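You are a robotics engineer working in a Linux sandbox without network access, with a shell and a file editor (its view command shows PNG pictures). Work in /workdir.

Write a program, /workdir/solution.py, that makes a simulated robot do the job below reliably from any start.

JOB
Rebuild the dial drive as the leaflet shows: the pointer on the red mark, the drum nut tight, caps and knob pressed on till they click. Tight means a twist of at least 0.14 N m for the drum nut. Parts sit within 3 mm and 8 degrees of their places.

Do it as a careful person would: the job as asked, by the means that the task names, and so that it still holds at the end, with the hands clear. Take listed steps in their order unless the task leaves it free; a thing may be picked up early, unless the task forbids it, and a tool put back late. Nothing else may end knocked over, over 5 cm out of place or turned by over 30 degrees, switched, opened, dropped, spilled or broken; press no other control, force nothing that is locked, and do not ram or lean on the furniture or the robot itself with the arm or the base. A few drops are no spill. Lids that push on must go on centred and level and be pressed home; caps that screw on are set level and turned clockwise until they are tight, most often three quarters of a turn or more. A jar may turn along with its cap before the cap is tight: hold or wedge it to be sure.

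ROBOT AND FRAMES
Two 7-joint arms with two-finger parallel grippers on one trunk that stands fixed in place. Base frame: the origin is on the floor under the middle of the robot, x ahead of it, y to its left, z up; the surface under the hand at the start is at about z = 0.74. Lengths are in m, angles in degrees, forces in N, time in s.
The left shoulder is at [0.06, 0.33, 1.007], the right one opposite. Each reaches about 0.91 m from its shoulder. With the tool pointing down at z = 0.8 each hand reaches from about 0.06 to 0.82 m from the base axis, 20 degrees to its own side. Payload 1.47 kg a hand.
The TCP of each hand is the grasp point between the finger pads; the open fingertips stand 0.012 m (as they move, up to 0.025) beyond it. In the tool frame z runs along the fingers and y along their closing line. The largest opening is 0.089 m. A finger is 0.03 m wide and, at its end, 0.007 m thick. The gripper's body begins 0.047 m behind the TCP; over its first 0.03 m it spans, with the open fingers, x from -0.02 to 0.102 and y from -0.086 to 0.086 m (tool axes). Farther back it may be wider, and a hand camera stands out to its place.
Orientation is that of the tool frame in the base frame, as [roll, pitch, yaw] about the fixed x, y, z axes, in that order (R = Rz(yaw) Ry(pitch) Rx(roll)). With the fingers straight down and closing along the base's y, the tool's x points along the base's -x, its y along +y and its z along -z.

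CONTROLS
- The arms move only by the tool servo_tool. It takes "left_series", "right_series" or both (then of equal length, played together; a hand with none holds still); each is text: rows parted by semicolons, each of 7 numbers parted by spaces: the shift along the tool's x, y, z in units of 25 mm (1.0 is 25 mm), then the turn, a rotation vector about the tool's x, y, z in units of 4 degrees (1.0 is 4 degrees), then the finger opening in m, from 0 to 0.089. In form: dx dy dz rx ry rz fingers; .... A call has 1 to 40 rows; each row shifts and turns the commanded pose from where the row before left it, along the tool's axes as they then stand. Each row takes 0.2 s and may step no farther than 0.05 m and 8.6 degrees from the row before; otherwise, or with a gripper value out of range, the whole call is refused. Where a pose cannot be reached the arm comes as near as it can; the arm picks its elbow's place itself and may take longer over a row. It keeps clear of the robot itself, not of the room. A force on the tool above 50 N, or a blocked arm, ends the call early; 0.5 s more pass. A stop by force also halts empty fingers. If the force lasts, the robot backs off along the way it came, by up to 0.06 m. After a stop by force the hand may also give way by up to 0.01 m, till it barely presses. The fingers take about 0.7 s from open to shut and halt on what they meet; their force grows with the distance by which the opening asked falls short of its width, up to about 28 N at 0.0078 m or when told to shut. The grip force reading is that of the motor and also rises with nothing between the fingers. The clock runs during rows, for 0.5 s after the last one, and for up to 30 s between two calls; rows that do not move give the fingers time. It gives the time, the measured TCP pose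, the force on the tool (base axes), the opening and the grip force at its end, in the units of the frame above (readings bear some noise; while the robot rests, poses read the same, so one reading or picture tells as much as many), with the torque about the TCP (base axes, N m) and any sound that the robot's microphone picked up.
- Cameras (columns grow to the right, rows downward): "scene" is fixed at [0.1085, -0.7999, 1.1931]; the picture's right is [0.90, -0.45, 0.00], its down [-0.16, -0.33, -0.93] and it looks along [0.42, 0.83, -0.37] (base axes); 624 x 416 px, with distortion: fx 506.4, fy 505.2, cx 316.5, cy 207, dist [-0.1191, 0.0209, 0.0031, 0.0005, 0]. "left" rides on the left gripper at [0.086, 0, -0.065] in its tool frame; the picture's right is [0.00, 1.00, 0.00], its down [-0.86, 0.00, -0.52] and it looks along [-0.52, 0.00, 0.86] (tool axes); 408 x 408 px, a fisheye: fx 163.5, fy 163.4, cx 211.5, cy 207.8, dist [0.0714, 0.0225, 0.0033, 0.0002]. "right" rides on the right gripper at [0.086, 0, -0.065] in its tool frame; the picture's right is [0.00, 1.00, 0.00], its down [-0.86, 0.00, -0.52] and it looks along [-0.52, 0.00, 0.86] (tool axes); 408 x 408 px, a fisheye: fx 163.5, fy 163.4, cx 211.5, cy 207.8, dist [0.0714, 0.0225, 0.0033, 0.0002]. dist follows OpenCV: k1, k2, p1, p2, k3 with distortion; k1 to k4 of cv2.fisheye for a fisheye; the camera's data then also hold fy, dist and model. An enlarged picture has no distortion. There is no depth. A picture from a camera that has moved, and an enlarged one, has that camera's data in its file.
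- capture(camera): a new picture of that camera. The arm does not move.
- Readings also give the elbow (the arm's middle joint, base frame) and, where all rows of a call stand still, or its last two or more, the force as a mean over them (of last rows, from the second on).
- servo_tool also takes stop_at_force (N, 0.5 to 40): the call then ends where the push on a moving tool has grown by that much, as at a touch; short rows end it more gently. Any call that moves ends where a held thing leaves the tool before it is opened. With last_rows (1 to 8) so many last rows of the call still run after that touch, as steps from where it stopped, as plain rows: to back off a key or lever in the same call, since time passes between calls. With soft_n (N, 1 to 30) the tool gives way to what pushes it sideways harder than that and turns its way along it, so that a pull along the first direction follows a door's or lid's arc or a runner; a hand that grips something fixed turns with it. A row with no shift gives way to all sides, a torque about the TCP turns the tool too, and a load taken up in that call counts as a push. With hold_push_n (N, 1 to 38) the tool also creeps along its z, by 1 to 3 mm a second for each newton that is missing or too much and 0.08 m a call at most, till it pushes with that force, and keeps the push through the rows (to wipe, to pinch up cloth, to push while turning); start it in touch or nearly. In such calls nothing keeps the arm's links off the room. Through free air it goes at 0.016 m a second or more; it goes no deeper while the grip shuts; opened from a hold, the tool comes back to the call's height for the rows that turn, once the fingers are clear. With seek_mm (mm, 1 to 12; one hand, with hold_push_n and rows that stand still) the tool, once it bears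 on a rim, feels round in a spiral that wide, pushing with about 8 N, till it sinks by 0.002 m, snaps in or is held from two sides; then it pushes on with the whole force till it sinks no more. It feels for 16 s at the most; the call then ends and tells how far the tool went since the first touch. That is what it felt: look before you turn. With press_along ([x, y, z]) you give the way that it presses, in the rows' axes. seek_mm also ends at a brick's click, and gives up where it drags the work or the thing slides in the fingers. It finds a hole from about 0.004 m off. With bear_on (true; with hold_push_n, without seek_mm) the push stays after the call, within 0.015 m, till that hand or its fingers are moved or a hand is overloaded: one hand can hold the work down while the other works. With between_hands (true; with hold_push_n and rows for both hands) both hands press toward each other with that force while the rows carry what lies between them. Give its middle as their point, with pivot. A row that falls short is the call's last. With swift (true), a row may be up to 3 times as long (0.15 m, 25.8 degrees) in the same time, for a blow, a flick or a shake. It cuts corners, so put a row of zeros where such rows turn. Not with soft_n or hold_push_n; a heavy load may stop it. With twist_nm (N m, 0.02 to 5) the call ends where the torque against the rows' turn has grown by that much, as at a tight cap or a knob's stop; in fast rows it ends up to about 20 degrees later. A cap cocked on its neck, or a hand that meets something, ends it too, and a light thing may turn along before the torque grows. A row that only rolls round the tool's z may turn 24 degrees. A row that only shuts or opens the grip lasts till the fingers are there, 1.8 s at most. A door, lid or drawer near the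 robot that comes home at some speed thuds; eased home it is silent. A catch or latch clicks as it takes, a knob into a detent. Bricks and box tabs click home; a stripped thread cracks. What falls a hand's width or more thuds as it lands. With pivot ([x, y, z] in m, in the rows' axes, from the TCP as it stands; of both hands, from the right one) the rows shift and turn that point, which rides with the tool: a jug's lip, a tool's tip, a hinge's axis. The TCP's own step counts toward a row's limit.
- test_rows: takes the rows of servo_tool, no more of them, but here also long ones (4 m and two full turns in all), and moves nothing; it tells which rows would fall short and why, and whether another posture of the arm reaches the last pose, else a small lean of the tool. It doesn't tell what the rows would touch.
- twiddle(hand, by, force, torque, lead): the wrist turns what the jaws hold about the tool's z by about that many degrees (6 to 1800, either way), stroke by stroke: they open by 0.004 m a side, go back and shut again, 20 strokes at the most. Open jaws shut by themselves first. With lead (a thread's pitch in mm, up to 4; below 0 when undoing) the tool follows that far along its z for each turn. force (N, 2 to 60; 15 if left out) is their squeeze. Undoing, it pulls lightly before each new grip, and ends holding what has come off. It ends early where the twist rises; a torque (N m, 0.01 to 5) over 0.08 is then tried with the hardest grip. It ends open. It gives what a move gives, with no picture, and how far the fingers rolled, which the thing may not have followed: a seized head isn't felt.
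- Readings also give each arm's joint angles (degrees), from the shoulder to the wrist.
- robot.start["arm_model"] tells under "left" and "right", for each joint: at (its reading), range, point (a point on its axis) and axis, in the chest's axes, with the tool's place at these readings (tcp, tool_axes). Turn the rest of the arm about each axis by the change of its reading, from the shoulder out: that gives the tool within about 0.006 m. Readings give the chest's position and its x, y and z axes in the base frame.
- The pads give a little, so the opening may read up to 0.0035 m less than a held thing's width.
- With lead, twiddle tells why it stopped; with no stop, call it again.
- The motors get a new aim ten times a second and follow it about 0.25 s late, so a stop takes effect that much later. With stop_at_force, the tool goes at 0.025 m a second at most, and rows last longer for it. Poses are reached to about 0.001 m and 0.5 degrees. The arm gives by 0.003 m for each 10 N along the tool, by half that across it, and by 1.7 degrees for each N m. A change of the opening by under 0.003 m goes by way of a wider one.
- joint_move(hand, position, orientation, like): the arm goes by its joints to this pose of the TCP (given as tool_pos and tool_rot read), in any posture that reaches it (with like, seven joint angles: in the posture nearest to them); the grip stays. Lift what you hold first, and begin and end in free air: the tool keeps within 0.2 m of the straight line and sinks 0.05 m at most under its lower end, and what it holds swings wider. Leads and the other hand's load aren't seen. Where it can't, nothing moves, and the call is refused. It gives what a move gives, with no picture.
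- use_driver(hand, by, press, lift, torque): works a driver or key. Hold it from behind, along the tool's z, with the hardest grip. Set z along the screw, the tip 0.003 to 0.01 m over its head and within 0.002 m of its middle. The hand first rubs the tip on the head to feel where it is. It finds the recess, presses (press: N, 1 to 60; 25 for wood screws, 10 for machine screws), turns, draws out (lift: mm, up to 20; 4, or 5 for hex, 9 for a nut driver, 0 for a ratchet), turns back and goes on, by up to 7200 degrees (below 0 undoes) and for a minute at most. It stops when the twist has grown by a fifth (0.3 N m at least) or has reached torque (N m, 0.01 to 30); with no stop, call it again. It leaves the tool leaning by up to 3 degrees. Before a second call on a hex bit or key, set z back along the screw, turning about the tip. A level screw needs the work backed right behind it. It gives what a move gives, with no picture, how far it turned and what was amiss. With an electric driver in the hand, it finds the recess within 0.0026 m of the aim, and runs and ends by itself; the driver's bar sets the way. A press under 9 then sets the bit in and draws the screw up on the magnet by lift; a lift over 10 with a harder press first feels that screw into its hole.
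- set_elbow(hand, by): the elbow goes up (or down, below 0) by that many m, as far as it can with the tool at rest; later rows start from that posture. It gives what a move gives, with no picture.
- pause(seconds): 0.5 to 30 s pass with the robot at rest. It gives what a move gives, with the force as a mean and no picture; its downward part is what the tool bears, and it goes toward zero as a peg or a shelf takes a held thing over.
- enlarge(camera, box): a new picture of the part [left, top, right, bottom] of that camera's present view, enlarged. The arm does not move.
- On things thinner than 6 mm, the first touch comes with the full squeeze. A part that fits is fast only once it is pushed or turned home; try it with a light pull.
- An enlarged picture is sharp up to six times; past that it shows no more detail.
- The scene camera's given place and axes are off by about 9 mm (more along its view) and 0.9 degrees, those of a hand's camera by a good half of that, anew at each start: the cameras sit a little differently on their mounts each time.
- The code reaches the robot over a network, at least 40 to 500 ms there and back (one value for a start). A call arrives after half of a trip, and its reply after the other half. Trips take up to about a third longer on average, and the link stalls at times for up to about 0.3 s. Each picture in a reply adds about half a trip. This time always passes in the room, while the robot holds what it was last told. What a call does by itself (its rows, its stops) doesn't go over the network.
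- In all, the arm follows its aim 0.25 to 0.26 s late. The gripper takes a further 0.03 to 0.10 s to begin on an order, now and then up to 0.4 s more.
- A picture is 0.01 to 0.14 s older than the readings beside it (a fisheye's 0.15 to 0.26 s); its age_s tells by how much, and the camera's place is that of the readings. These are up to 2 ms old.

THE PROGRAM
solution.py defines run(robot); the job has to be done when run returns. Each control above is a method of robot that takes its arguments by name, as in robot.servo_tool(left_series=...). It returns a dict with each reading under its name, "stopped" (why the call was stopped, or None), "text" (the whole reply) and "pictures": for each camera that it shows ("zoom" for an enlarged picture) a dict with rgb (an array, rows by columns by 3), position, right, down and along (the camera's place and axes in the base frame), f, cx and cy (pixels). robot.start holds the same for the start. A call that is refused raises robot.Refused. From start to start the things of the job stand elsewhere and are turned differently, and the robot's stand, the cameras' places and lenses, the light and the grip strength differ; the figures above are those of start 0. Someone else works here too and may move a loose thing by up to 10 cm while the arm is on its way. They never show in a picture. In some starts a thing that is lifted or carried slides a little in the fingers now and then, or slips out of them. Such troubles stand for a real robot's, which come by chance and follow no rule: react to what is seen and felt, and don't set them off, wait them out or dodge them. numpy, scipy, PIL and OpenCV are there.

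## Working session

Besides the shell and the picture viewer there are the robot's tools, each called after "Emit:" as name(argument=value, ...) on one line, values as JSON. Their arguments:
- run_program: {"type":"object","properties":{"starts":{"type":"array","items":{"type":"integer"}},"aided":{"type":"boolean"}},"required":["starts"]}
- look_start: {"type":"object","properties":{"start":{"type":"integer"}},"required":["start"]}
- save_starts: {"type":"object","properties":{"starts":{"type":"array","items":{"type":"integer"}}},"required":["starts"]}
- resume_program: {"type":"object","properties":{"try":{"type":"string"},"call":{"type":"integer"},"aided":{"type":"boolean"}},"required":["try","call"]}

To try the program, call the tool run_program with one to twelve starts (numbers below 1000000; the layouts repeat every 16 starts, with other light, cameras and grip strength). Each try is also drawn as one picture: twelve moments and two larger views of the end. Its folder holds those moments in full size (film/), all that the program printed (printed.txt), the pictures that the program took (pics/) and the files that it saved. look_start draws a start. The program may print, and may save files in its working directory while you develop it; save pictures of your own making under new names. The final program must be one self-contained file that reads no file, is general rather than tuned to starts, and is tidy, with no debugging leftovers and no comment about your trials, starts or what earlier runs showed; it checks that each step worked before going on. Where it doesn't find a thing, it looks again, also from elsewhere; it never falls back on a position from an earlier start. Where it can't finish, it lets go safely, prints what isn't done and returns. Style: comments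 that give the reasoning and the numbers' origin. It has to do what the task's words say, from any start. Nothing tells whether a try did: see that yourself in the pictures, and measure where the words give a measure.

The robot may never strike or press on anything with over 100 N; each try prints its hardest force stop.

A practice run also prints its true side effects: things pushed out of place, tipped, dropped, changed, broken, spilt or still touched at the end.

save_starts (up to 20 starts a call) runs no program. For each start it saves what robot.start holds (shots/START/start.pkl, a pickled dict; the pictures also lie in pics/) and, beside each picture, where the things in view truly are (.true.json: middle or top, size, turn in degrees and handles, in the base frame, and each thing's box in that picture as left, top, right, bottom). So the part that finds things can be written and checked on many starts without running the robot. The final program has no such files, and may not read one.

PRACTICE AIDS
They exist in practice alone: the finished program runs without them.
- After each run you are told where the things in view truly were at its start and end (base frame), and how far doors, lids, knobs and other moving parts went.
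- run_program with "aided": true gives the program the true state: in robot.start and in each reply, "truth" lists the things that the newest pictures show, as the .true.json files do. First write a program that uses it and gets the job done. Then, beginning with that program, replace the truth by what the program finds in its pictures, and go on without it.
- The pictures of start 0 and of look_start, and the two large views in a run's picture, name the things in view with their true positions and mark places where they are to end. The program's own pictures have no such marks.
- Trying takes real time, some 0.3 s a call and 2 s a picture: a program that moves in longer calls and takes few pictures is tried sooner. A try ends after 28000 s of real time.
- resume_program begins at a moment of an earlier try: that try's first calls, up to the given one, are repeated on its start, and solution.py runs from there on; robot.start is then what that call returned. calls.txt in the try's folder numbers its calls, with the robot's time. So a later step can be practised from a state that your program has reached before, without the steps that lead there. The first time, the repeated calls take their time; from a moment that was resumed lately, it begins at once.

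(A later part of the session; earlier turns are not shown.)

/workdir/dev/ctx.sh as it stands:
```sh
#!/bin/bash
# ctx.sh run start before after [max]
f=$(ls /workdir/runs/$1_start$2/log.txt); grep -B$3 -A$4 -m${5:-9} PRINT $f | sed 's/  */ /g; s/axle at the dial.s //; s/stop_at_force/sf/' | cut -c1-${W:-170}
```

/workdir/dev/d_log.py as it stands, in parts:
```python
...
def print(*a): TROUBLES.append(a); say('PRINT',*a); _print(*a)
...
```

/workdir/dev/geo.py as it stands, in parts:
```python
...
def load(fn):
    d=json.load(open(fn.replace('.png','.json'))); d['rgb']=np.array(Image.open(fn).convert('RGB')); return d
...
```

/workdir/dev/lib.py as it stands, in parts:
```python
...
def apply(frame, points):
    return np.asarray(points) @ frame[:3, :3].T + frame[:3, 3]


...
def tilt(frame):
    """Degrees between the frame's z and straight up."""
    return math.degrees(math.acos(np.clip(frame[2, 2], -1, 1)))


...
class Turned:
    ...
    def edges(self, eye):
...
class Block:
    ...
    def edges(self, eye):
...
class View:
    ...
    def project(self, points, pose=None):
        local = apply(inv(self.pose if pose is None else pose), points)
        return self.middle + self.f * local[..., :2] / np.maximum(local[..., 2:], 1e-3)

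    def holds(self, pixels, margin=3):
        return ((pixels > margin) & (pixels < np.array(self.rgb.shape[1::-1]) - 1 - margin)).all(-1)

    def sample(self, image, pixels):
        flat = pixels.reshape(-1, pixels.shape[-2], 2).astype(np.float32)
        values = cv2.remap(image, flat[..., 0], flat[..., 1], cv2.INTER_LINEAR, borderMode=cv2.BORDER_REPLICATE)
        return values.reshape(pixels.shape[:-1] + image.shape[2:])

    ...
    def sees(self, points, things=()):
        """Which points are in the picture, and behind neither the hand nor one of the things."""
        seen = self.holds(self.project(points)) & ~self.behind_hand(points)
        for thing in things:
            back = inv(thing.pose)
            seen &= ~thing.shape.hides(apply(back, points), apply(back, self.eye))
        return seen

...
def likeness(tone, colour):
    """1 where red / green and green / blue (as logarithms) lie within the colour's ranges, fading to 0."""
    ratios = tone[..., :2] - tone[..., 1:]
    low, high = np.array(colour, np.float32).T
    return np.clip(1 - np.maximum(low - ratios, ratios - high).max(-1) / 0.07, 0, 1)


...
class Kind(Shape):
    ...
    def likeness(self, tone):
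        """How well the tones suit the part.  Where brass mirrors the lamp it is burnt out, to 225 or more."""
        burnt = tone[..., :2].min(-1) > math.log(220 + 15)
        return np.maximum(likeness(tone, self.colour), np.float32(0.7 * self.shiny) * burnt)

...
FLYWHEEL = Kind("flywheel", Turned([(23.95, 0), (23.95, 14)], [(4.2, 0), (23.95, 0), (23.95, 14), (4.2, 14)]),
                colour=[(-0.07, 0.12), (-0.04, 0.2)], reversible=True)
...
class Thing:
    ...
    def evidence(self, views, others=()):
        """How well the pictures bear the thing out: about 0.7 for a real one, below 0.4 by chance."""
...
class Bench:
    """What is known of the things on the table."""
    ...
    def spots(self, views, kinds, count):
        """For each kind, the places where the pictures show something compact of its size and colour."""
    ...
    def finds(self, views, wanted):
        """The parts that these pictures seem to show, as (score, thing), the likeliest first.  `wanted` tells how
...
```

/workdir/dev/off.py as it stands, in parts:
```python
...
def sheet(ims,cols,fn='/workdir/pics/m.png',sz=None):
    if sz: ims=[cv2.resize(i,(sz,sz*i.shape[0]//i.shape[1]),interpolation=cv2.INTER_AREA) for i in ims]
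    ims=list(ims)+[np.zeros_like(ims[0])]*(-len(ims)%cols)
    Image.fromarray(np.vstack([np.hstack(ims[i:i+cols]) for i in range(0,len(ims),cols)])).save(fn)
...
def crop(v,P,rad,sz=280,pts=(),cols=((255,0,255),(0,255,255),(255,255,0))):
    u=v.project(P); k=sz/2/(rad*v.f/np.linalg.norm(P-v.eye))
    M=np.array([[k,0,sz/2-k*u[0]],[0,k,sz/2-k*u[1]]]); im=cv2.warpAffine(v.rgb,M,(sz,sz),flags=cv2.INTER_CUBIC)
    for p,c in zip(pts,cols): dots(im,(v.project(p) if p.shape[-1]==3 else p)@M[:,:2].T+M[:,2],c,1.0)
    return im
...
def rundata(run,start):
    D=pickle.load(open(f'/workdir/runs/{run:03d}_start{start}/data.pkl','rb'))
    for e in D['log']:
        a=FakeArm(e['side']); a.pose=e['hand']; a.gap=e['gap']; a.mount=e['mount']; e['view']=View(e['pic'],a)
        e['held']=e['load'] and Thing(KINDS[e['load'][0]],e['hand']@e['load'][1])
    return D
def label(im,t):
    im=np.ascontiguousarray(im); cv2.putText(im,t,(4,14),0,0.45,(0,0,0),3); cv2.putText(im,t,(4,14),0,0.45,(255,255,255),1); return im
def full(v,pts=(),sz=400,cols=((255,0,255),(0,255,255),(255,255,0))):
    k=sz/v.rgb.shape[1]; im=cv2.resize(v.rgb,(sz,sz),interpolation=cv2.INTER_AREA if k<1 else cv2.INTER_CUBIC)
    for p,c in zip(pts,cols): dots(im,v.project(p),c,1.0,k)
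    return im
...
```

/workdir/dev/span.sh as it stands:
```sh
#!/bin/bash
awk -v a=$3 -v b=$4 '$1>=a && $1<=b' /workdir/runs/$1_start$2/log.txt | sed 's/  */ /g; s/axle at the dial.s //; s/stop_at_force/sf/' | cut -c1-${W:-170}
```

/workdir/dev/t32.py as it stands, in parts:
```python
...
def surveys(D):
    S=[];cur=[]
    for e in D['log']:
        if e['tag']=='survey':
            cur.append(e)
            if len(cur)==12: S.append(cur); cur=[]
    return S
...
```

```bash
cd /workdir; grep -h "TORQUE\|END" runs/020*/log.txt | cut -c1-330; for s in 32 36 40; do echo == $s; dev/ctx.sh 020 $s 5 0; done; cd dev; cat > chk.py <<'E'
from off import *
import re
for f in sorted(glob.glob(f'/workdir/runs/{int(sys.argv[1]):03d}_*/data.pkl')):
    D=pickle.load(open(f,'rb')); T=D['log'][-1]['truth']
    print(f.split('/')[-2],[(t['name'].split()[-1],t['centre'][2]) for t in T if 'cap' in t['name']])
E
python3 chk.py 20
```

```text
1442.7 TORQUE [(0.0, [138.0]), (0.02, [138.0]), (0.0, [138.0]), (-0.03, [138.0]), (0.04, [138.0]), (0.08, [138.0]), (0.06, [138.0]), (0.07, [137.0]), (0.06, [137.0]), (0.0, [137.0]), (0.09, [136.0])]
1445.4 END cpu 310 rss 332
1257.9 TORQUE [(0.01, [20.0]), (0.03, [20.0]), (0.11, [20.0]), (0.05, [19.0]), (0.04, [18.0]), (0.09, [17.0]), (0.12, [16.0]), (0.05, [15.0]), (0.08, [15.0]), (0.1, [14.0]), (0.06, [13.0])]
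1261.8 END cpu 183 rss 307
1150.6 TORQUE [(0.04, [-161.0]), (-0.03, [-161.0]), (0.11, [-161.0]), (0.09, [-162.0]), (0.14, [-162.0]), (0.09, [-162.0]), (0.12, [-162.0]), (0.11, [-162.0]), (0.11, [-163.0]), (0.15, [-163.0]), (0.18, [-164.0])]
1153.6 END cpu 308 rss 350
1099.6 TORQUE [(-0.02, [160.0]), (0.05, [160.0]), (0.08, [159.0]), (0.09, [159.0]), (0.13, [159.0]), (0.14, [158.0]), (0.13, [158.0]), (0.11, [158.0]), (0.1, [157.0]), (0.08, [157.0]), (0.09, [157.0])]
1102.2 END cpu 236 rss 345
1041.4 TORQUE [(-0.01, [52.0]), (0.01, [52.0]), (0.06, [52.0]), (0.12, [51.0]), (0.08, [51.0]), (0.06, [51.0]), (0.09, [51.0]), (0.11, [51.0]), (0.14, [50.0]), (0.1, [50.0]), (0.1, [50.0])]
1043.9 END cpu 174 rss 299
1123.2 TORQUE [(-0.03, [-86.0]), (-0.01, [-86.0]), (0.04, [-86.0]), (-0.07, [-86.0]), (-0.02, [-86.0]), (-0.07, [-86.0]), (0.05, [-86.0]), (0.06, [-86.0]), (0.08, [-86.0]), (0.03, [-86.0]), (0.1, [-86.0])]
1126.8 END cpu 243 rss 326
== 32
 261.4 finish (pulley middle axle 6) l -> (True <pulley [670.4 -91.2 781.7] t0>) 
 261.4 do (pulley middle axle 6) -> None [array([ 40, 56, -10, 59, 10, 55, -5])]
 261.4 plan <pulley [441.6 176.7 745.1] t0F> [732.8 23.6 777.6] -> (Plan 8.0l w23 a20 h20 r133 x11 True) 
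 274.7 recognise 2 (0.5907 <pulley [441.6 176.6 745.1] t0F>)
 274.7 pick RAISED Trouble('the pulley is not where it was')
 274.7 PRINT pulley: the pulley is not where it was; looking again
--
 397.4 inspect <pulley [441.8 177.2 744. ] t28> -> <pulley [441.5 176.3 745.1] t0F> 
 397.4 survey -> None board [ 585.4 -114.8 751.6] <cap [ 459.7 -151.9 757.6] t0F> <cap [452.6 -74. 757.6] t0F> <flywheel [ 556.9 -258.9 758.6] t0F> <knob [ 545.3 -162. 76
 397.4 plan <pulley [441.5 176.3 745.1] t0F> [732.8 23.6 777.6] -> (Plan 8.2l w23 a20 h20 r130 x11 True) 
 413.9 recognise 2 (0.5877 <pulley [441.6 176.2 745.1] t0F>)
 413.9 pick RAISED Trouble('the pulley is not where it was')
 413.9 PRINT pulley: the pulley is not where it was; looking again
== 36
 276.1 chassis seen [-0.92 -0.47] -0.05 148
 276.1 locate_chassis r -> None 
 282.1 glance_at_dial r -> 
 282.1 check_load r -> moved [0. 0. 0.] pitch 0.0
 282.1 insert RAISED Trouble('the pulley does not sit in the fingers as it was taken')
 282.1 PRINT pulley: the pulley does not sit in the fingers as it was taken; looking again
--
 551.6 finish (cap middle axle 15) r -> (True <cap [ 662.3 -122.4 792.9] t0>) 
 551.6 do (cap middle axle 15) -> None [array([ 21, 40, -2, 83, 1, 56, -131])]
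 551.6 plan <cap [666.9 140.6 757.1] t0F> [714.1 -2.5 786.1] -> (Plan 4.0l w13 a10 h10 r50 x-0 True) 
 568.0 recognise 1 (0.09179 <cap [675. 152.3 758.6] t123>)
 568.0 pick RAISED Trouble('the cap is not where it was')
 568.0 PRINT cap: the cap is not where it was; looking again
== 40
 505.8 finish (pointer None 2.5) l -> (True <pointer [614.4 41.3 783.2] t0>) 
 505.8 do (pointer None 2.5) -> None [array([ 59, 47, -44, 84, 34, 63, -81])]
 505.8 plan <flywheel [649.2 299. 766.1] t108> [546.2 -86.7 775.5] -> (Plan 8.8l w48 a140 h32 r65 x4 True) 
 524.4 recognise 3 (0.2739 <flywheel [649. 299.5 765. ] t108>)
 524.4 pick RAISED Trouble('the flywheel is not where it was')
 524.4 PRINT flywheel: the flywheel is not where it was; looking again
020_start32 [('cap', 0.792), ('cap', 0.792), ('cap', 0.792)]
020_start35 [('cap', 0.792), ('cap', 0.792), ('cap', 0.792)]
020_start36 [('cap', 0.792), ('cap', 0.792), ('cap', 0.792)]
020_start40 [('cap', 0.792), ('cap', 0.792), ('cap', 0.792)]
020_start43 [('cap', 0.792), ('cap', 0.792), ('cap', 0.792)]
020_start47 [('cap', 0.792), ('cap', 0.792), ('cap', 0.792)]
```

```bash
cd /workdir; grep -n twiddle runs/020_start43/calls.txt; grep "twiddle\|TEXT" runs/020_start43/log.txt | cut -c1-250; cp solution.py dev/sol_020.py; cat > solution.py <<'E'
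import numpy as np
def run(robot):
    s=robot.start
    side=min(('left','right'),key=lambda a:s[a+'_tool_pos'][2])
    def yaw():
        r=robot.enlarge(camera=side,box=[170,170,250,250])
        return [(x['yaw'],x['centre'][2]) for x in r['truth'] if 'nut' in x['name']]+[x['yaw'] for x in r['truth'] if 'chassis' in x['name'] or 'cord' in x['name']]
    def tq(n=5):
        return np.array([robot.pause(seconds=0.5)[side+'_torque'][2] for _ in range(n)])
    print('free',tq(12),yaw())
    r=robot.twiddle(hand=side,by=780,force=20,torque=0.2,lead=1.0); print(r['fingers rolled'],r['stopped'],r[side+'_joint angles'],yaw())
    def go(rows,**k): return robot.servo_tool(**{side+'_series':';'.join(rows)},**k)
    go(['0 0 0 0 0 0 0.034']*2)
    j=r[side+'_joint angles'][6]
    r=go(['0 0 0 0 0 -2 0.034']*1); print('j7',j,r[side+'_joint angles'][6])
    go(['0 0 0 0 0 0 0']*3)
    for k in range(45):
        r=go(['0 0 %.5f 0 0 1.25 0'%(5/360/25)]); t=tq(4)
        print(k,r[side+'_tool_rot'][2],r[side+'_torque'][2],t,'%.3f'%t.mean(),yaw(),r[side+'_wrist_force'],r['stopped'],r.get('heard'))
        if t.mean()>.4 or r.get('heard'): break
    go(['0 0 0 0 0 0 0.034']*2)
E
```

```text
542:542 891.9 s twiddle
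555:555 978.3 s twiddle
 891.9       #542 twiddle l {'by': 1800, 'force': 20, 'torque': 0.2, 'lead': 1.0} z832.1 F [0.5, 0.2, -0.9] gap 0.0324   1120.0
 891.9 TEXT ['fingers rolled: 1120.0', 'strokes: 7'] [0.03, 0.02, -0.03]
 978.3       #555 twiddle l {'by': 1800, 'force': 20, 'torque': 0.2, 'lead': 1.0} z829.4 F [-0.3, 0.8, -0.5] gap 0.0338 the twist at the wrist rose to the torque asked for  1056.0
 978.3 TEXT ['fingers rolled: 1056.0', 'strokes: 8', 'stopped: the twist at the wrist rose to the torque asked for'] [0.02, 0.0, -0.03]
```

Emit:
resume_program(try="020_start43", call=554, aided=true)

```text
start 43: the program ran to its end; ended at 1215 s after 289 calls; force stops 0; side effects: none; picture: runs/021_start43/film.png
truly, at the start (base frame, m): dial drive chassis middle [0.671, 0.035, 0.781], turned -90.0 degrees; nylon pulley middle [0.601, 0.248, 0.755], turned -101.0 degrees; nylon pulley middle [0.78, 0.203, 0.755], turned -163.0 degrees; nylon pulley middle [0.525, 0.269, 0.755], turned 110.0 degrees; cord drum middle [0.72, -0.171, 0.761], turned -54.0 degrees; zinc flywheel middle [0.473, -0.169, 0.758], turned -85.0 degrees; orange pointer middle [0.61, -0.168, 0.759], turned 112.0 degrees; red axle cap middle [0.499, 0.056, 0.757], turned -164.0 degrees; red axle cap middle [0.751, 0.239, 0.757], turned 172.0 degrees; drum nut middle [0.504, 0.184, 0.757], turned 70.0 degrees; black drive knob middle [0.544, -0.07, 0.761], turned -172.0 degrees; green job board middle [0.635, 0.035, 0.745], turned -90.0 degrees
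truly, at the end (base frame, m): dial drive chassis middle [0.671, 0.035, 0.781], turned -90.0 degrees; nylon pulley middle [0.662, 0.027, 0.781], turned -122.0 degrees; nylon pulley middle [0.714, -0.077, 0.781], turned -162.0 degrees; nylon pulley middle [0.713, 0.147, 0.781], turned 127.0 degrees; cord drum middle [0.652, 0.097, 0.787], turned -8.0 degrees; zinc flywheel middle [0.646, -0.037, 0.782], turned -74.0 degrees; orange pointer middle [0.704, 0.095, 0.782], turned -90.0 degrees; red axle cap middle [0.662, 0.027, 0.792], turned -62.0 degrees; red axle cap middle [0.715, -0.076, 0.792], turned -162.0 degrees; red axle cap middle [0.713, 0.147, 0.792], turned -173.0 degrees; drum nut middle [0.651, 0.097, 0.804], turned 144.0 degrees; black drive knob middle [0.592, -0.131, 0.761], turned -172.0 degrees; green job board middle [0.636, 0.035, 0.745], turned -90.0 degrees; dial drive leaflet middle [0.934, 0.111, 0.873], turned -86.0 degrees; wash basket middle [0.65, 0.48, 0.765], turned -180.0 degrees; blue t-shirt middle [0.672, 0.488, 0.788]
-0.02] -0.010 [(-126.0, 0.804), -90.0, -8.0] [0.1, 0.0, -0.1] None None
22 -138.8 0.01 [ 0.01  0.01 -0.03  0.  ] -0.002 [(-131.0, 0.804), -90.0, -8.0] [-1.1, -0.4, -0.1] None None
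23 -143.8 0.01 [-0.02  0.01 -0.03 -0.03] -0.018 [(-136.0, 0.804), -90.0, -8.0] [-3.3, 1.3, -0.4] None None
24 -148.7 -0.03 [-0.02  0.    0.01 -0.03] -0.010 [(-141.0, 0.804), -90.0, -8.0] [-2.9, 0.9, 0.1] None None
25 -154.0 0.02 [-0.05 -0.02 -0.03 -0.06] -0.040 [(-146.0, 0.804), -90.0, -8.0] [0.7, 0.4, 0.1] None None
26 -158.9 0.02 [ 0.01 -0.02 -0.01  0.01] -0.003 [(-151.0, 0.804), -90.0, -8.0] [0.5, -0.6, 0.1] None None
27 -164.0 0.03 [-0.02 -0.03  0.   -0.04] -0.022 [(-155.0, 0.804), -90.0, -8.0] [-0.2, -2.2, -1.6] None None
28 -168.8 -0.02 [ 0.   -0.02 -0.03  0.  ] -0.013 [(-160.0, 0.804), -90.0, -8.0] [0.1, -1.5, -3.0] None None
29 -173.8 0.0 [ 0.    0.01 -0.01 -0.03] -0.007 [(-165.0, 0.804), -90.0, -8.0] [-0.9, -0.1, -2.7] None None
30 -179.2 -0.02 [-0.03 -0.01 -0.01 -0.01] -0.015 [(-170.0, 0.804), -90.0, -8.0] [-1.6, -0.7, -1.7] None None
31 176.0 -0.01 [ 0.02  0.01  0.   -0.03] 0.000 [(-175.0, 0.804), -90.0, -8.0] [-1.1, -0.6, 0.7] None None
32 171.0 0.01 [-0.03 -0.02 -0.02 -0.01] -0.020 [(-180.0, 0.804), -90.0, -8.0] [0.5, -1.0, 0.6] None None
33 166.2 0.02 [-0.02  0.01 -0.04  0.03] -0.005 [(177.0, 0.804), -90.0, -8.0] [-0.3, 0.4, 0.3] None None
34 160.8 0.0 [-0.03  0.01  0.   -0.03] -0.012 [(172.0, 0.804), -90.0, -8.0] [-2.0, 0.3, -1.7] None None
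35 156.3 0.01 [ 0.03  0.02 -0.03 -0.02] 0.000 [(168.0, 0.804), -90.0, -8.0] [0.3, 1.7, -0.3] None None
36 151.0 0.02 [-0.05  0.01 -0.03  0.01] -0.015 [(163.0, 0.804), -90.0, -8.0] [-2.1, 1.4, 0.9] None None
37 146.0 0.0 [ 0.02  0.01 -0.03  0.  ] 0.000 [(159.0, 0.804), -90.0, -8.0] [-3.5, 2.2, 0.6] None None
38 141.0 0.0 [-0.02 -0.03 -0.01 -0.01] -0.018 [(154.0, 0.804), -90.0, -8.0] [-4.9, 2.5, -0.6] None None
39 136.1 0.05 [ 0.01 -0.03  0.01  0.02] 0.003 [(149.0, 0.804), -90.0, -8.0] [-0.3, 2.2, 0.3] None None
40 131.0 -0.01 [ 0.02 -0.02  0.02  0.06] 0.020 [(145.0, 0.804), -90.0, -8.0] [-2.2, 0.1, -1.2] None None
41 130.4 -0.03 [-0.02 -0.01 -0.01  0.  ] -0.010 [(144.0, 0.804), -90.0, -8.0] [-4.1, 0.2, 0.5] None None
42 130.4 -0.01 [-0.02 -0.01  0.   -0.04] -0.018 [(144.0, 0.804), -90.0, -8.0] [-4.2, -0.3, -0.8] None None
43 130.4 0.0 [-0.04 -0.02 -0.01 -0.03] -0.025 [(144.0, 0.804), -90.0, -8.0] [-4.5, 0.2, -0.7] None None
44 130.4 -0.04 [-0.03  0.03  0.01 -0.02] -0.003 [(144.0, 0.804), -90.0, -8.0] [-3.9, -0.4, -0.9] None None
```

```bash
cd /workdir; head -5 runs/021_start43/printed.txt; cat > solution.py <<'E'
import numpy as np
def run(robot):
    s=robot.start; f=open('log.txt','w')
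    def print(*a): f.write(' '.join(map(str,a))+'\n'); f.flush()
    side=min(('left','right'),key=lambda a:s[a+'_tool_pos'][2])
    def yaw():
        r=robot.enlarge(camera=side,box=[170,170,250,250])
        return [(x['yaw'],x['centre'][2]) for x in r['truth'] if 'nut' in x['name']]+[x['yaw'] for x in r['truth'] if 'chassis' in x['name'] or 'cord' in x['name']]
    def tq(n=5):
        return np.array([robot.pause(seconds=0.5)[side+'_torque'][2] for _ in range(n)])
    def go(rows,**k): return robot.servo_tool(**{side+'_series':';'.join(rows)},**k)
    print(yaw())
    r=robot.twiddle(hand=side,by=1800,force=20,torque=0.2,lead=1.0); print(r['fingers rolled'],r['stopped'],r[side+'_joint angles'],r[side+'_tool_rot'],yaw())
    go(['0 0 0 0 0 0 0.034']*2)
    go(['0 0 0 0 0 0 0']*3)
    for k in range(24):
        r=go(['0 0 %.5f 0 0 0.5 0'%(2/360/25)]); t=tq(4)
        print(k,r[side+'_tool_rot'][2],r[side+'_torque'][2],t,'%.3f'%t.mean(),yaw(),r[side+'_wrist_force'],r['stopped'],r.get('heard'))
        if t.mean()>.45 or r.get('heard'): break
    go(['0 0 0 0 0 0 0.034']*2)
    print(yaw())
    for tor in (.2,.3,.4):
        r=robot.twiddle(hand=side,by=360,force=20,torque=tor,lead=1.0); print(tor,r['fingers rolled'],r['stopped'],r.get('heard'),r[side+'_joint angles'][6],yaw())
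E
```

```text
free [-0.04 -0.01  0.02 -0.01  0.   -0.05  0.   -0.01  0.03 -0.01  0.03  0.02] [(33.0, 0.806), -90.0, -8.0]
780.0 None [16.4, 41.2, 6.4, 80.6, -3.6, 59.3, -8.9] [(-19.0, 0.804), -90.0, -8.0]
j7 -8.9 -1.5
0 -28.9 0.03 [-0.02 -0.01 -0.02  0.  ] -0.013 [(-24.0, 0.804), -90.0, -8.0] [-1.3, -0.7, 0.1] None None
1 -33.8 0.01 [0.05 0.01 0.02 0.03] 0.028 [(-29.0, 0.804), -90.0, -8.0] [-1.6, -2.3, 0.6] None None
```

Emit:
resume_program(try="020_start43", call=554, aided=true)

```text
start 43: the program ran to its end; ended at 1193 s after 157 calls; force stops 0; side effects: none; picture: runs/022_start43/film.png
truly, at the start (base frame, m): dial drive chassis middle [0.671, 0.035, 0.781], turned -90.0 degrees; nylon pulley middle [0.601, 0.248, 0.755], turned -101.0 degrees; nylon pulley middle [0.78, 0.203, 0.755], turned -163.0 degrees; nylon pulley middle [0.525, 0.269, 0.755], turned 110.0 degrees; cord drum middle [0.72, -0.171, 0.761], turned -54.0 degrees; zinc flywheel middle [0.473, -0.169, 0.758], turned -85.0 degrees; orange pointer middle [0.61, -0.168, 0.759], turned 112.0 degrees; red axle cap middle [0.499, 0.056, 0.757], turned -164.0 degrees; red axle cap middle [0.751, 0.239, 0.757], turned 172.0 degrees; drum nut middle [0.504, 0.184, 0.757], turned 70.0 degrees; black drive knob middle [0.544, -0.07, 0.761], turned -172.0 degrees; green job board middle [0.635, 0.035, 0.745], turned -90.0 degrees
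truly, at the end (base frame, m): dial drive chassis middle [0.671, 0.036, 0.781], turned -90.0 degrees; nylon pulley middle [0.662, 0.028, 0.781], turned -122.0 degrees; nylon pulley middle [0.714, -0.076, 0.781], turned -163.0 degrees; nylon pulley middle [0.714, 0.148, 0.781], turned 126.0 degrees; cord drum middle [0.652, 0.098, 0.787], turned -8.0 degrees; zinc flywheel middle [0.646, -0.036, 0.782], turned -75.0 degrees; orange pointer middle [0.704, 0.095, 0.782], turned -90.0 degrees; red axle cap middle [0.662, 0.028, 0.792], turned -62.0 degrees; red axle cap middle [0.714, -0.076, 0.792], turned -162.0 degrees; red axle cap middle [0.714, 0.148, 0.792], turned -173.0 degrees; drum nut middle [0.652, 0.098, 0.803], turned 43.0 degrees; black drive knob middle [0.592, -0.131, 0.761], turned -172.0 degrees; green job board middle [0.635, 0.035, 0.745], turned -90.0 degrees; dial drive leaflet middle [0.934, 0.111, 0.873], turned -86.0 degrees; wash basket middle [0.65, 0.48, 0.765], turned -180.0 degrees; blue t-shirt middle [0.672, 0.488, 0.788]
```

```bash
cd /workdir; cat runs/022_start43/log.txt
```

```text
[(33.0, 0.806), -90.0, -8.0]
1056.0 the twist at the wrist rose to the torque asked for [9.2, 42.2, 16.3, 80.4, -11.3, 60.0, -57.1] [178.6, -0.5, -84.4] [(52.0, 0.803), -90.0, -8.0]
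0 -85.7 0.24 [0.13 0.08 0.03 0.07] 0.078 [(52.0, 0.803), -90.0, -8.0] [-0.3, 0.9, -0.1] None None
1 -87.9 0.28 [0.13 0.07 0.14 0.11] 0.113 [(51.0, 0.803), -90.0, -8.0] [-1.3, 0.5, 0.1] None None
2 -89.9 0.25 [0.09 0.07 0.12 0.11] 0.098 [(51.0, 0.803), -90.0, -8.0] [0.2, 0.5, 1.8] None None
3 -91.8 0.25 [0.16 0.09 0.1  0.1 ] 0.112 [(50.0, 0.803), -90.0, -8.0] [0.8, 0.1, 1.3] None None
4 -93.8 0.2 [0.11 0.06 0.08 0.09] 0.085 [(50.0, 0.803), -90.0, -8.0] [0.1, 0.6, -0.1] None None
5 -95.7 0.16 [0.18 0.09 0.08 0.08] 0.108 [(50.0, 0.803), -90.0, -8.0] [-1.3, -0.3, -0.6] None None
6 -97.8 0.17 [0.11 0.11 0.1  0.1 ] 0.105 [(49.0, 0.803), -90.0, -8.0] [0.1, -0.4, 0.3] None None
7 -100.0 0.14 [0.11 0.07 0.13 0.11] 0.105 [(49.0, 0.803), -90.0, -8.0] [-0.7, -0.1, 0.3] None None
8 -101.9 0.11 [0.08 0.09 0.08 0.1 ] 0.087 [(49.0, 0.803), -90.0, -8.0] [1.3, 1.5, 0.1] None None
9 -104.0 0.16 [0.12 0.09 0.04 0.08] 0.083 [(49.0, 0.803), -90.0, -8.0] [-0.4, 0.3, -0.1] None None
10 -106.1 0.11 [0.08 0.08 0.02 0.07] 0.062 [(49.0, 0.803), -90.0, -8.0] [-1.1, -1.6, 2.0] None None
11 -108.2 0.09 [0.04 0.01 0.04 0.04] 0.033 [(49.0, 0.803), -90.0, -8.0] [0.4, -1.2, 0.3] None None
12 -109.9 0.08 [0.01 0.03 0.01 0.  ] 0.013 [(49.0, 0.803), -90.0, -8.0] [0.4, 0.4, -0.5] None None
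13 -112.1 0.06 [-0.01  0.    0.01 -0.01] -0.003 [(49.0, 0.803), -90.0, -8.0] [-0.1, 0.6, 0.0] None None
14 -114.0 0.13 [0.09 0.07 0.01 0.02] 0.048 [(49.0, 0.803), -90.0, -8.0] [0.2, -0.5, 0.1] None None
15 -116.2 0.09 [0.12 0.1  0.11 0.06] 0.098 [(49.0, 0.803), -90.0, -8.0] [0.3, 0.0, -0.3] None None
16 -117.9 0.21 [0.09 0.15 0.09 0.07] 0.100 [(49.0, 0.803), -90.0, -8.0] [-0.7, 0.2, -1.1] None None
17 -119.7 0.24 [0.11 0.09 0.11 0.11] 0.105 [(48.0, 0.803), -90.0, -8.0] [0.6, -0.6, -0.2] None None
18 -121.9 0.17 [0.12 0.07 0.08 0.08] 0.088 [(48.0, 0.803), -90.0, -8.0] [-0.8, -0.4, 0.2] None None
19 -123.7 0.25 [0.13 0.1  0.08 0.13] 0.110 [(47.0, 0.803), -90.0, -8.0] [-1.7, -0.5, 1.7] None None
20 -125.7 0.2 [0.14 0.15 0.1  0.13] 0.130 [(47.0, 0.803), -90.0, -8.0] [2.1, -1.5, 0.5] None None
21 -127.9 0.2 [0.16 0.12 0.15 0.1 ] 0.133 [(47.0, 0.803), -90.0, -8.0] [3.3, -1.4, -0.3] None None
22 -129.8 0.26 [0.16 0.1  0.05 0.1 ] 0.103 [(47.0, 0.803), -90.0, -8.0] [1.1, 0.6, -0.4] None None
23 -132.1 0.11 [0.1  0.11 0.09 0.07] 0.093 [(46.0, 0.803), -90.0, -8.0] [1.7, 2.7, 0.1] None None
[(46.0, 0.803), -90.0, -8.0]
0.2 17.0 the twist at the wrist rose to the torque asked for None -118.7 [(46.0, 0.803), -90.0, -8.0]
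0.3 320.0 the twist at the wrist rose to the torque asked for None 67.9 [(44.0, 0.803), -90.0, -8.0]
0.4 360.0 None None -97.7 [(43.0, 0.803), -90.0, -8.0]
```

```bash
cd /workdir; cat > solution.py <<'E'
import numpy as np
def run(robot):
    s=robot.start; f=open('log.txt','w')
    def print(*a): f.write(' '.join(map(str,a))+'\n'); f.flush()
    side=min(('left','right'),key=lambda a:s[a+'_tool_pos'][2])
    def yaw():
        r=robot.enlarge(camera=side,box=[170,170,250,250])
        return [(x['yaw'],x['centre'][2]) for x in r['truth'] if 'nut' in x['name']]
    def go(rows,**k): return robot.servo_tool(**{side+'_series':';'.join(rows)},**k)
    r=robot.twiddle(hand=side,by=930,force=20,torque=0.2,lead=1.0); print(r['fingers rolled'],r['stopped'],r[side+'_joint angles'],r[side+'_tool_rot'],yaw())
    go(['0 0 0 0 0 0 0.034']*2)
    n=int((60-r[side+'_joint angles'][6])/20)
    if n>0: go(['0 0 0 0 0 -5 0.034']*n)
    go(['0 0 0 0 0 0 0']*3)
    for k in range(42):
        r=go(['0 0 %.5f 0 0 1 0'%(4/360/25)]); t=robot.pause(seconds=0.5)[side+'_torque'][2]
        print(k,r[side+'_tool_rot'][2],r[side+'_torque'][2],t,yaw(),r[side+'_wrist_force'],r['stopped'] or '',r.get('heard') or '')
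    go(['0 0 0 0 0 0 0.034']*2)
    print(r['text'])
E
```

```text
(no output)
```

Emit:
resume_program(try="020_start43", call=554, aided=true)

```text
start 43: the program ran to its end; ended at 1054 s after 132 calls; force stops 0; side effects: none; picture: runs/023_start43/film.png
truly, at the start (base frame, m): dial drive chassis middle [0.671, 0.035, 0.781], turned -90.0 degrees; nylon pulley middle [0.601, 0.248, 0.755], turned -101.0 degrees; nylon pulley middle [0.78, 0.203, 0.755], turned -163.0 degrees; nylon pulley middle [0.525, 0.269, 0.755], turned 110.0 degrees; cord drum middle [0.72, -0.171, 0.761], turned -54.0 degrees; zinc flywheel middle [0.473, -0.169, 0.758], turned -85.0 degrees; orange pointer middle [0.61, -0.168, 0.759], turned 112.0 degrees; red axle cap middle [0.499, 0.056, 0.757], turned -164.0 degrees; red axle cap middle [0.751, 0.239, 0.757], turned 172.0 degrees; drum nut middle [0.504, 0.184, 0.757], turned 70.0 degrees; black drive knob middle [0.544, -0.07, 0.761], turned -172.0 degrees; green job board middle [0.635, 0.035, 0.745], turned -90.0 degrees
truly, at the end (base frame, m): dial drive chassis middle [0.671, 0.036, 0.781], turned -90.0 degrees; nylon pulley middle [0.662, 0.028, 0.781], turned -122.0 degrees; nylon pulley middle [0.714, -0.076, 0.781], turned -163.0 degrees; nylon pulley middle [0.714, 0.148, 0.781], turned 126.0 degrees; cord drum middle [0.652, 0.098, 0.787], turned -8.0 degrees; zinc flywheel middle [0.646, -0.036, 0.782], turned -75.0 degrees; orange pointer middle [0.705, 0.095, 0.782], turned -90.0 degrees; red axle cap middle [0.662, 0.028, 0.792], turned -62.0 degrees; red axle cap middle [0.714, -0.076, 0.792], turned -162.0 degrees; red axle cap middle [0.714, 0.148, 0.792], turned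 -174.0 degrees; drum nut middle [0.652, 0.098, 0.803], turned 52.0 degrees; black drive knob middle [0.592, -0.131, 0.761], turned -172.0 degrees; green job board middle [0.635, 0.035, 0.745], turned -90.0 degrees; dial drive leaflet middle [0.934, 0.111, 0.873], turned -86.0 degrees; wash basket middle [0.65, 0.48, 0.765], turned -180.0 degrees; blue t-shirt middle [0.672, 0.488, 0.788]
```

```bash
cd /workdir; cat runs/023_start43/log.txt | cut -c1-120 | head -46; grep -h "TEXT" runs/020*/log.txt | cut -c1-140
```

```text
930.0 None [-2.0, 46.5, 33.6, 79.1, -26.1, 63.5, -146.5] [180.0, -1.3, 178.1] [(-168.0, 0.804)]
0 14.0 0.0 -0.01 [(-172.0, 0.804)] [-1.3, -1.7, 0.7]  
1 10.2 0.08 -0.03 [(-176.0, 0.804)] [-0.7, -1.6, -0.5]  
2 6.1 0.04 0.02 [(-180.0, 0.804)] [0.2, -1.2, 0.5]  
3 2.1 -0.01 -0.03 [(176.0, 0.804)] [1.0, -2.0, 1.4]  
4 -2.0 0.01 0.01 [(172.0, 0.804)] [-0.2, -0.8, 0.8]  
5 -5.8 -0.01 0.0 [(168.0, 0.804)] [0.7, -0.1, 0.4]  
6 -9.8 0.04 -0.04 [(164.0, 0.804)] [0.5, 0.2, -0.2]  
7 -13.8 0.05 -0.01 [(160.0, 0.804)] [0.6, -0.3, -0.1]  
8 -17.7 -0.04 0.02 [(156.0, 0.804)] [0.8, 0.0, 0.4]  
9 -21.8 0.01 0.01 [(152.0, 0.804)] [0.4, 1.8, 0.1]  
10 -25.6 -0.02 -0.02 [(148.0, 0.804)] [0.9, 0.7, 0.3]  
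11 -29.8 0.01 -0.01 [(144.0, 0.804)] [0.3, 0.4, 0.2]  
12 -33.8 0.01 -0.04 [(140.0, 0.804)] [-0.4, 0.5, -0.4]  
13 -37.7 -0.06 0.03 [(136.0, 0.804)] [-0.6, -0.6, 1.3]  
14 -41.7 0.01 -0.02 [(132.0, 0.804)] [-0.7, 0.7, 0.5]  
15 -45.5 0.0 0.0 [(128.0, 0.804)] [0.5, 0.1, -0.2]  
16 -49.8 0.0 0.05 [(124.0, 0.804)] [0.2, -1.1, -2.6]  
17 -53.6 -0.03 -0.02 [(120.0, 0.804)] [-0.3, -0.3, -1.1]  
18 -57.8 -0.01 -0.02 [(116.0, 0.804)] [-0.7, 0.7, 0.2]  
19 -61.9 0.03 -0.02 [(111.0, 0.804)] [-0.5, -1.3, 0.1]  
20 -65.8 0.02 0.0 [(108.0, 0.804)] [-0.8, -1.0, -0.2]  
21 -69.8 -0.03 0.0 [(104.0, 0.804)] [-1.3, -0.3, 0.6]  
22 -73.8 0.01 0.0 [(99.0, 0.804)] [-0.8, -0.8, -0.3]  
23 -77.7 0.01 0.03 [(95.0, 0.804)] [0.1, 0.1, -0.1]  
24 -81.9 0.02 0.01 [(91.0, 0.803)] [-0.1, 0.1, 0.1]  
25 -85.8 -0.02 -0.04 [(87.0, 0.803)] [-0.1, 0.0, -1.8]  
26 -89.8 0.06 0.0 [(83.0, 0.803)] [-0.3, -0.8, -3.5]  
27 -93.6 0.04 0.04 [(79.0, 0.803)] [1.2, -3.6, -3.1]  
28 -97.7 0.06 0.04 [(75.0, 0.803)] [-0.7, -1.1, -1.9]  
29 -101.6 0.06 -0.01 [(72.0, 0.803)] [-0.2, -0.2, -2.9]  
30 -105.8 0.07 0.05 [(67.0, 0.803)] [-1.9, -1.3, -1.2]  
31 -109.5 0.08 0.05 [(64.0, 0.803)] [-1.5, -1.0, -0.2]  
32 -113.7 0.16 0.05 [(59.0, 0.803)] [1.1, 0.9, -2.8]  
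33 -117.5 0.2 0.13 [(57.0, 0.803)] [0.2, -0.2, -2.5]  
34 -121.6 0.12 0.07 [(57.0, 0.803)] [1.6, 0.7, -3.1]  
35 -125.6 0.11 0.07 [(56.0, 0.803)] [-1.1, -0.5, 0.2]  
36 -129.7 0.1 0.04 [(56.0, 0.803)] [0.0, -0.1, -0.5]  
37 -133.8 0.04 0.0 [(56.0, 0.803)] [-3.9, 1.8, -0.6]  
38 -137.7 0.11 0.09 [(56.0, 0.803)] [-2.1, 2.1, 0.2]  
39 -141.5 0.17 0.07 [(56.0, 0.803)] [-1.1, 3.4, -0.5]  
40 -145.4 0.25 0.12 [(54.0, 0.803)] [0.7, 0.2, -1.5]  
41 -149.6 0.15 0.04 [(52.0, 0.803)] [0.4, 0.2, -0.3]  
clock: 1051.6
left_tool_pos: [0.6525, 0.0982, 0.8321]
left_tool_rot: [179.4, -1.2, -149.6]
1147.7 TEXT ['fingers rolled: 638.0', 'strokes: 9'] [0.0, -0.02, -0.01]
1228.8 TEXT ['fingers rolled: 637.0', 'strokes: 9'] [-0.02, -0.03, 0.0]
1309.9 TEXT ['fingers rolled: 638.0', 'strokes: 9'] [0.01, 0.0, -0.03]
1370.2 TEXT ['fingers rolled: 261.0', 'strokes: 6', 'stopped: the twist at the wrist rose to the torque asked for'] [-0.01, 0.0, 0.01]
 270.0 TEXT ["right joints allow a turn about the tool's z of: [290.0, -120.0]", 'the right tool went since the first touch: [-0.0007, -0.00
 855.5 TEXT ["right joints allow a turn about the tool's z of: [330.0, -50.0]", 'the right tool went since the first touch: [-0.0009, -0.000
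1090.8 TEXT ['fingers rolled: 1210.0', 'strokes: 7'] [0.01, 0.01, -0.01]
1172.6 TEXT ['fingers rolled: 952.0', 'strokes: 7', 'stopped: the twist at the wrist rose to the torque asked for'] [-0.01, -0.01, -0.04]
1004.1 TEXT ['fingers rolled: 1210.0', 'strokes: 7'] [-0.01, 0.0, 0.03]
1080.0 TEXT ['fingers rolled: 972.0', 'strokes: 7', 'stopped: the twist at the wrist rose to the torque asked for'] [0.01, -0.04, 0.02]
 950.7 TEXT ['fingers rolled: 1210.0', 'strokes: 7'] [0.0, -0.02, 0.01]
1032.3 TEXT ['fingers rolled: 956.0', 'strokes: 7', 'stopped: the twist at the wrist rose to the torque asked for'] [0.02, 0.02, -0.02]
 891.9 TEXT ['fingers rolled: 1120.0', 'strokes: 7'] [0.03, 0.02, -0.03]
 978.3 TEXT ['fingers rolled: 1056.0', 'strokes: 8', 'stopped: the twist at the wrist rose to the torque asked for'] [0.02, 0.0, -0.03]
 959.6 TEXT ['fingers rolled: 1110.0', 'strokes: 7'] [-0.01, -0.01, 0.01]
1052.2 TEXT ['fingers rolled: 1065.0', 'strokes: 8', 'stopped: the twist at the wrist rose to the torque asked for'] [0.0, -0.04, 0.01]
```

```bash
cd /workdir; cp dev/sol_020.py solution.py; dev/span.sh 020 36 235 283; echo; grep -n "survey\|inspect" runs/020_start40/log.txt | cut -c1-560; echo;  dev/ctx.sh 019 45 12 0; cd dev; cat > t44.py <<'E'
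from off import *
ims=[]
for run,st in((20,36),(19,45)):
    D=rundata(run,st); tp=[float(l.split()[0]) for l in open(f'/workdir/runs/{run:03d}_start{st}/log.txt') if 'does not sit' in l][0]
    for e in D['log']:
        if e['tag']=='check_load' and tp-45<e['t']<tp+1:
            v=e['view']; th=e['held']; tr=[t for t in e['truth'] if 'pulley' in t['name'] and t['centre'][2]>.79]
            ims+= [label(crop(v,th.middle,.022,300),f"{st} {e['t']:.0f} ev {th.evidence([v]):.2f}"),crop(v,th.middle,.022,300,[th.edges(v,())[0]])]
            body=apply(th.pose,th.shape.sample[:120]); body=body[v.sees(body)]; t=v.sample(v.tone,v.project(body))
            print(st,e['t'],th.middle*1000,tilt(th.pose),[(t['centre'],t['tilt']) for t in tr],np.median(t[:,:2]-t[:,1:],0),th.shape.likeness(t).mean())
sheet(ims,4)
E
python3 t44.py
```

```text
 241.7 recognise 1 (0.8473 <pulley [580.2 -58.3 755.6] t0F>)
 251.9 grasp Plan 4.0r w23 a170 h10 r29 x-4 <pulley [580.2 -58.3 755.6] t0F> -> None 
 251.9 pick <pulley [580.1 -58.4 755.6] t0F> [714.1 -2.5 777.1] -> (r True) 
 258.6 glance_at_dial r -> 
 258.6 check_load r -> moved [-0.8 -0. 0.8] pitch 0.1
 269.0 #162 r {'sf': 5} z820.2 F [-1.0, -0.4, 0.6] gap 0.0228 STOP 
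 269.0 lower r [714.6 -2. 806.7] -> 0.01353 
 276.1 chassis seen [-0.92 -0.47] -0.05 148
 276.1 locate_chassis r -> None 
 282.1 glance_at_dial r -> 
 282.1 check_load r -> moved [0. 0. 0.] pitch 0.0
 282.1 insert RAISED Trouble('the pulley does not sit in the fingers as it was taken')
 282.1 PRINT pulley: the pulley does not sit in the fingers as it was taken; looking again

11: 180.1   inspect <flywheel [649.7 299.2 767.5] t111> -> <flywheel [649.2 299.  766.1] t108> 
12: 180.1 survey -> None board [534.4 -14.1 751.5] <cap [ 493.6 -236.9  757.5] t0F> <pulley [507.  257.1 756. ] t0F> <pulley [599.1 229.1 756. ] t0F> <cap [646.  228.2 757.5] t0F> <pulley [396.3 -49.  756. ] t0F> <knob [ 474.4 -163.9  761.5] t0F> <nut [ 566.1 -185.9  758. ] t0F> <pointer [454.2  27.3 760. ] t0F> <drum [ 683.9 -159.5  761.5] t0F> <cap [666.2  18.4 757.5] t0F> <flywheel [649.2 299.  766.1] t108>
145: 645.2     inspect <flywheel [ 349.2 -160.2  753.8] t13> -> <flywheel [ 349.6 -160.5  753.4] t15> 
146: 645.2   survey -> None board [534.1 -14.1 751.5] <drum [ 683.9 -159.5  761.5] t0F> <nut [ 566.1 -185.7  758. ] t0F> <knob [ 473.9 -163.7  761.5] t0F> <flywheel [ 349.6 -160.5  753.4] t15>

 61.4 get_bearings -> None ch [571.1 -64.8 771.7] -89.9 mark -56.1 [array([-6.3, -1.9, -5.2]), array([-5.2, 6.2, -5.9])]
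 109.7 survey -> None board [536.4 -63.5 751.7] <nut [ 544.8 -230.7 758.2] t0F> <cap [ 397.1 -155.6 757.7] t0F> <pulley [453.3 170.3 756.2] t0F> <drum [ 681.6 -224.4 761.
 109.7 plan <pulley [411.1 47.1 756.2] t0F> [ 614.3 -176.8 777.7] -> (Plan 2.2r w23 a0 h0 r51 x-0 True) 
 146.3 recognise 1 (0.8645 <pulley [411.4 47.5 756.2] t0F>)
 153.1 pick <pulley [411.1 47.1 756.2] t0F> [ 614.3 -176.8 777.7] -> (r True) 
 158.1 chassis seen [0.25 0.21] -0.09 112
 158.1 glance_at_dial r -> True 
 158.1 check_load r -> moved [0. 0. 0.] pitch 0.0
 158.1 insert RAISED Trouble('the pulley does not sit in the fingers as it was taken')
 158.1 PRINT pulley: the pulley does not sit in the fingers as it was taken; looking again
36 258.6 [713.99  -2.37 809.82] 179.68426368544502 [([0.714, -0.003, 0.81], 0)] [0.08 0.2 ] 0.9284232
36 282.1 [714.76  -3.03 810.05] 179.74229972982903 [([0.711, -0.006, 0.811], 10)] [0.08 0.26] 0.66469634
45 158.1 [ 614.8  -177.17  811.15] 0.1999999999979899 [([0.621, -0.184, 0.81], 0)] [0.08 0.25] 0.6074882
```

View /workdir/pics/m.png

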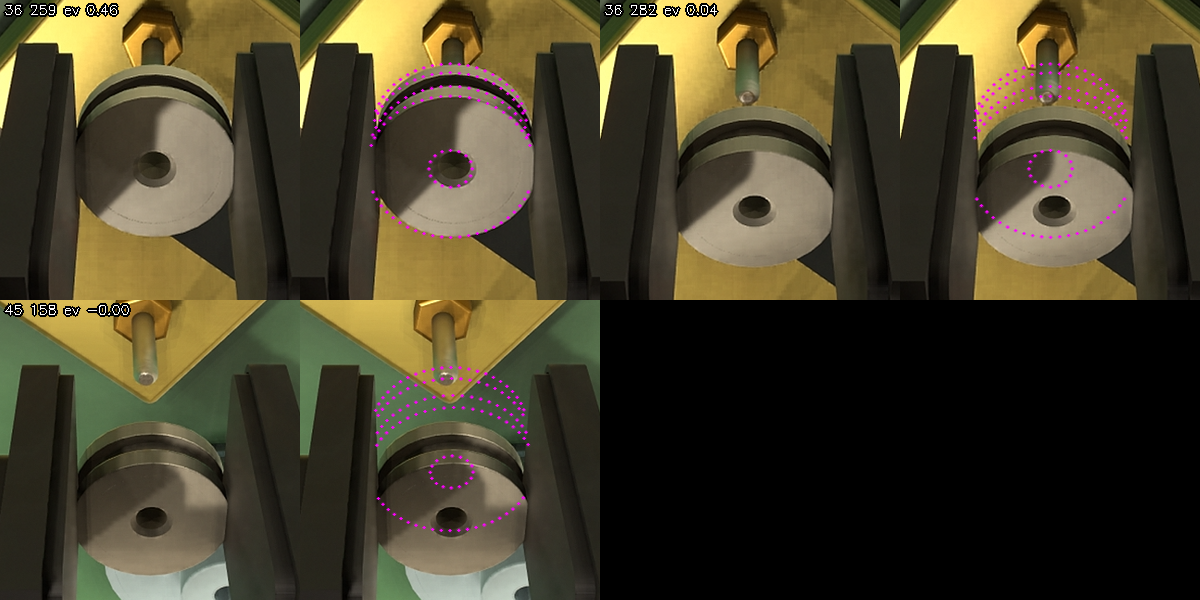

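```bash
cd /workdir; sed -n 2,11p runs/020_start40/log.txt | cut -c1-150; grep -h -B12 " inspect " runs/020*/log.txt runs/019*/log.txt | grep -A1 "recognise [12]" | grep -v "^--" | awk '/recognise/{if(!f){r=$0}; f=1; n++; if(n<=2) last=$0} /inspect/{print last; print $0; f=0; n=0}' | cut -c1-130 | grep recognise | sed 's/  */ /g' | head -40; cd dev; cat > t45.py <<'E'
from t32 import *
D=rundata(20,40); S=surveys(D)[0]; V=[e['view'] for e in S]; b=Bench(S[0]['chassis'],D['board'])
for sc,th in b.finds(V,{FLYWHEEL:1}): print('%.2f'%sc,(th.middle*1000).round(),round(tilt(th.pose)))
ims=[]
P=np.array([.35,-.161,.753])
for v in V:
    if v.holds(v.project(P[None]))[0]: ims.append(full(v,[P[None]],300))
for e in D['log']:
    if e['tag']=='inspect' and e['t']<200:
        ims.append(label(full(e['view'],[],300),'inspect'))
sheet(ims,4)
print([(round(float(sc),2),round(np.linalg.norm((p-P)[:2])*1000)) for sc,p,v in b.spots(V,[FLYWHEEL],30)[FLYWHEEL]])
E
python3 t45.py
```

```text
 173.2       recognise 1 (0.783 <flywheel [621.2 301.1 759.4] t108>)
 180.1       recognise 2 (0.4277 <flywheel [649.2 299.  766.1] t108>)
 180.1       recognise 2 (0.2537 <pulley [640.5 297.5 750.3] t67>)
 180.1       recognise 2 (0.03531 <cap [655.7 318.9 747. ] t72>)
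 180.1       recognise 2 (0.03443 <pointer [632.6 302.6 750. ] t107>)
 180.1       recognise 2 (0.3699 <flywheel [625.6 298.5 763.4] t104>)
 180.1       recognise 2 (0.3159 <drum [640.7 275.3 762.2] t115>)
 180.1       recognise 2 (0.196 <knob [638.  298.4 760.1] t64>)
 180.1       recognise 2 (0.03872 <nut [656.2 301.6 751.2] t90F>)
 180.1   inspect <flywheel [649.7 299.2 767.5] t111> -> <flywheel [649.2 299.  766.1] t108> 
 158.6 recognise 1 (0.7938 <pulley [441.6 176.7 745.1] t0F>)
 397.4 recognise 1 (0.8056 <pulley [441.5 176.3 745.1] t0F>)
 192.9 recognise 2 (0.5991 <knob [409.4 -89.5 756.6] t27>)
 401.8 recognise 1 (0.8481 <pointer [ 605.2 -282.5 759.6] t0F>)
 410.5 recognise 1 (0.756 <nut [439. 63.4 746.6] t0F>)
 180.1 recognise 2 (0.4277 <flywheel [649.2 299. 766.1] t108>)
 645.2 recognise 2 (0.6843 <flywheel [ 349.6 -160.5 753.4] t15>)
 206.4 recognise 2 (0.6778 <flywheel [348. -48.7 751.8] t15>)
 223.9 recognise 1 (0.773 <pulley [372.5 26.4 756.1] t0F>)
 228.7 recognise 1 (0.8088 <pointer [406. 225.3 760.1] t0F>)
 241.2 recognise 2 (0.6172 <nut [396.6 273.1 750. ] t57>)
 561.8 recognise 1 (0.8474 <pointer [406.1 224.9 760.1] t0F>)
 594.3 recognise 1 (0.8295 <pointer [405.8 225. 760.1] t0F>)
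 296.9 recognise 1 (0.8011 <pulley [442.2 176.3 744.4] t0F>)
 467.7 recognise 2 (0.7248 <flywheel [702.6 -99.5 757.2] t27>)
 426.2 recognise 2 (0.681 <pointer [ 369.5 -297.9 752.8] t26>)
 642.5 recognise 2 (0.6447 <knob [ 374.2 -146.1 757.2] t33>)
 151.2 recognise 2 (0.7727 <pulley [326.5 -37.5 752.2] t53>)
 437.0 recognise 2 (0.8097 <flywheel [ 322.7 -382.5 755.1] t21>)
 556.0 recognise 1 (0.8323 <pointer [ 344.3 -243.9 748.7] t90F>)
 598.0 recognise 1 (0.7127 <pointer [437.9 7.9 760.2] t0F>)
 238.7 recognise 1 (0.7838 <pulley [372.7 26.1 756.3] t0F>)
0.71 [650. 299. 768.] 111
0.64 [ 349. -160.  756.] 13
0.45 [ 681. -153.  769.] 29
0.44 [317.  19. 764.] 90
0.38 [777. -73. 761.] 50
0.31 [703. 302. 763.] 74
0.29 [778. -22. 761.] 50
0.22 [ 731. -368.  764.] 60
0.21 [770.  32. 765.] 118
0.20 [ 768. -122.  765.] 120
0.20 [389. 372. 764.] 90
0.19 [778. 229. 765.] 117
0.11 [801. 134. 755.] 23
[(3.65, 2), (3.27, 331), (2.28, 536), (2.28, 600), (2.2, 452), (2.14, 441), (2.07, 574), (1.97, 613), (1.79, 416), (1.78, 507), (1.74, 464), (1.69, 482), (1.52, 173), (1.52, 125), (1.46, 57), (1.43, 51), (1.43, 502), (1.43, 603), (1.43, 561), (1.4, 385), (1.4, 106), (1.37, 309), (1.32, 259), (1.3, 335), (1.28, 557), (1.21, 516), (1.19, 247), (1.15, 532), (1.13, 317), (1.13, 457)]
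```

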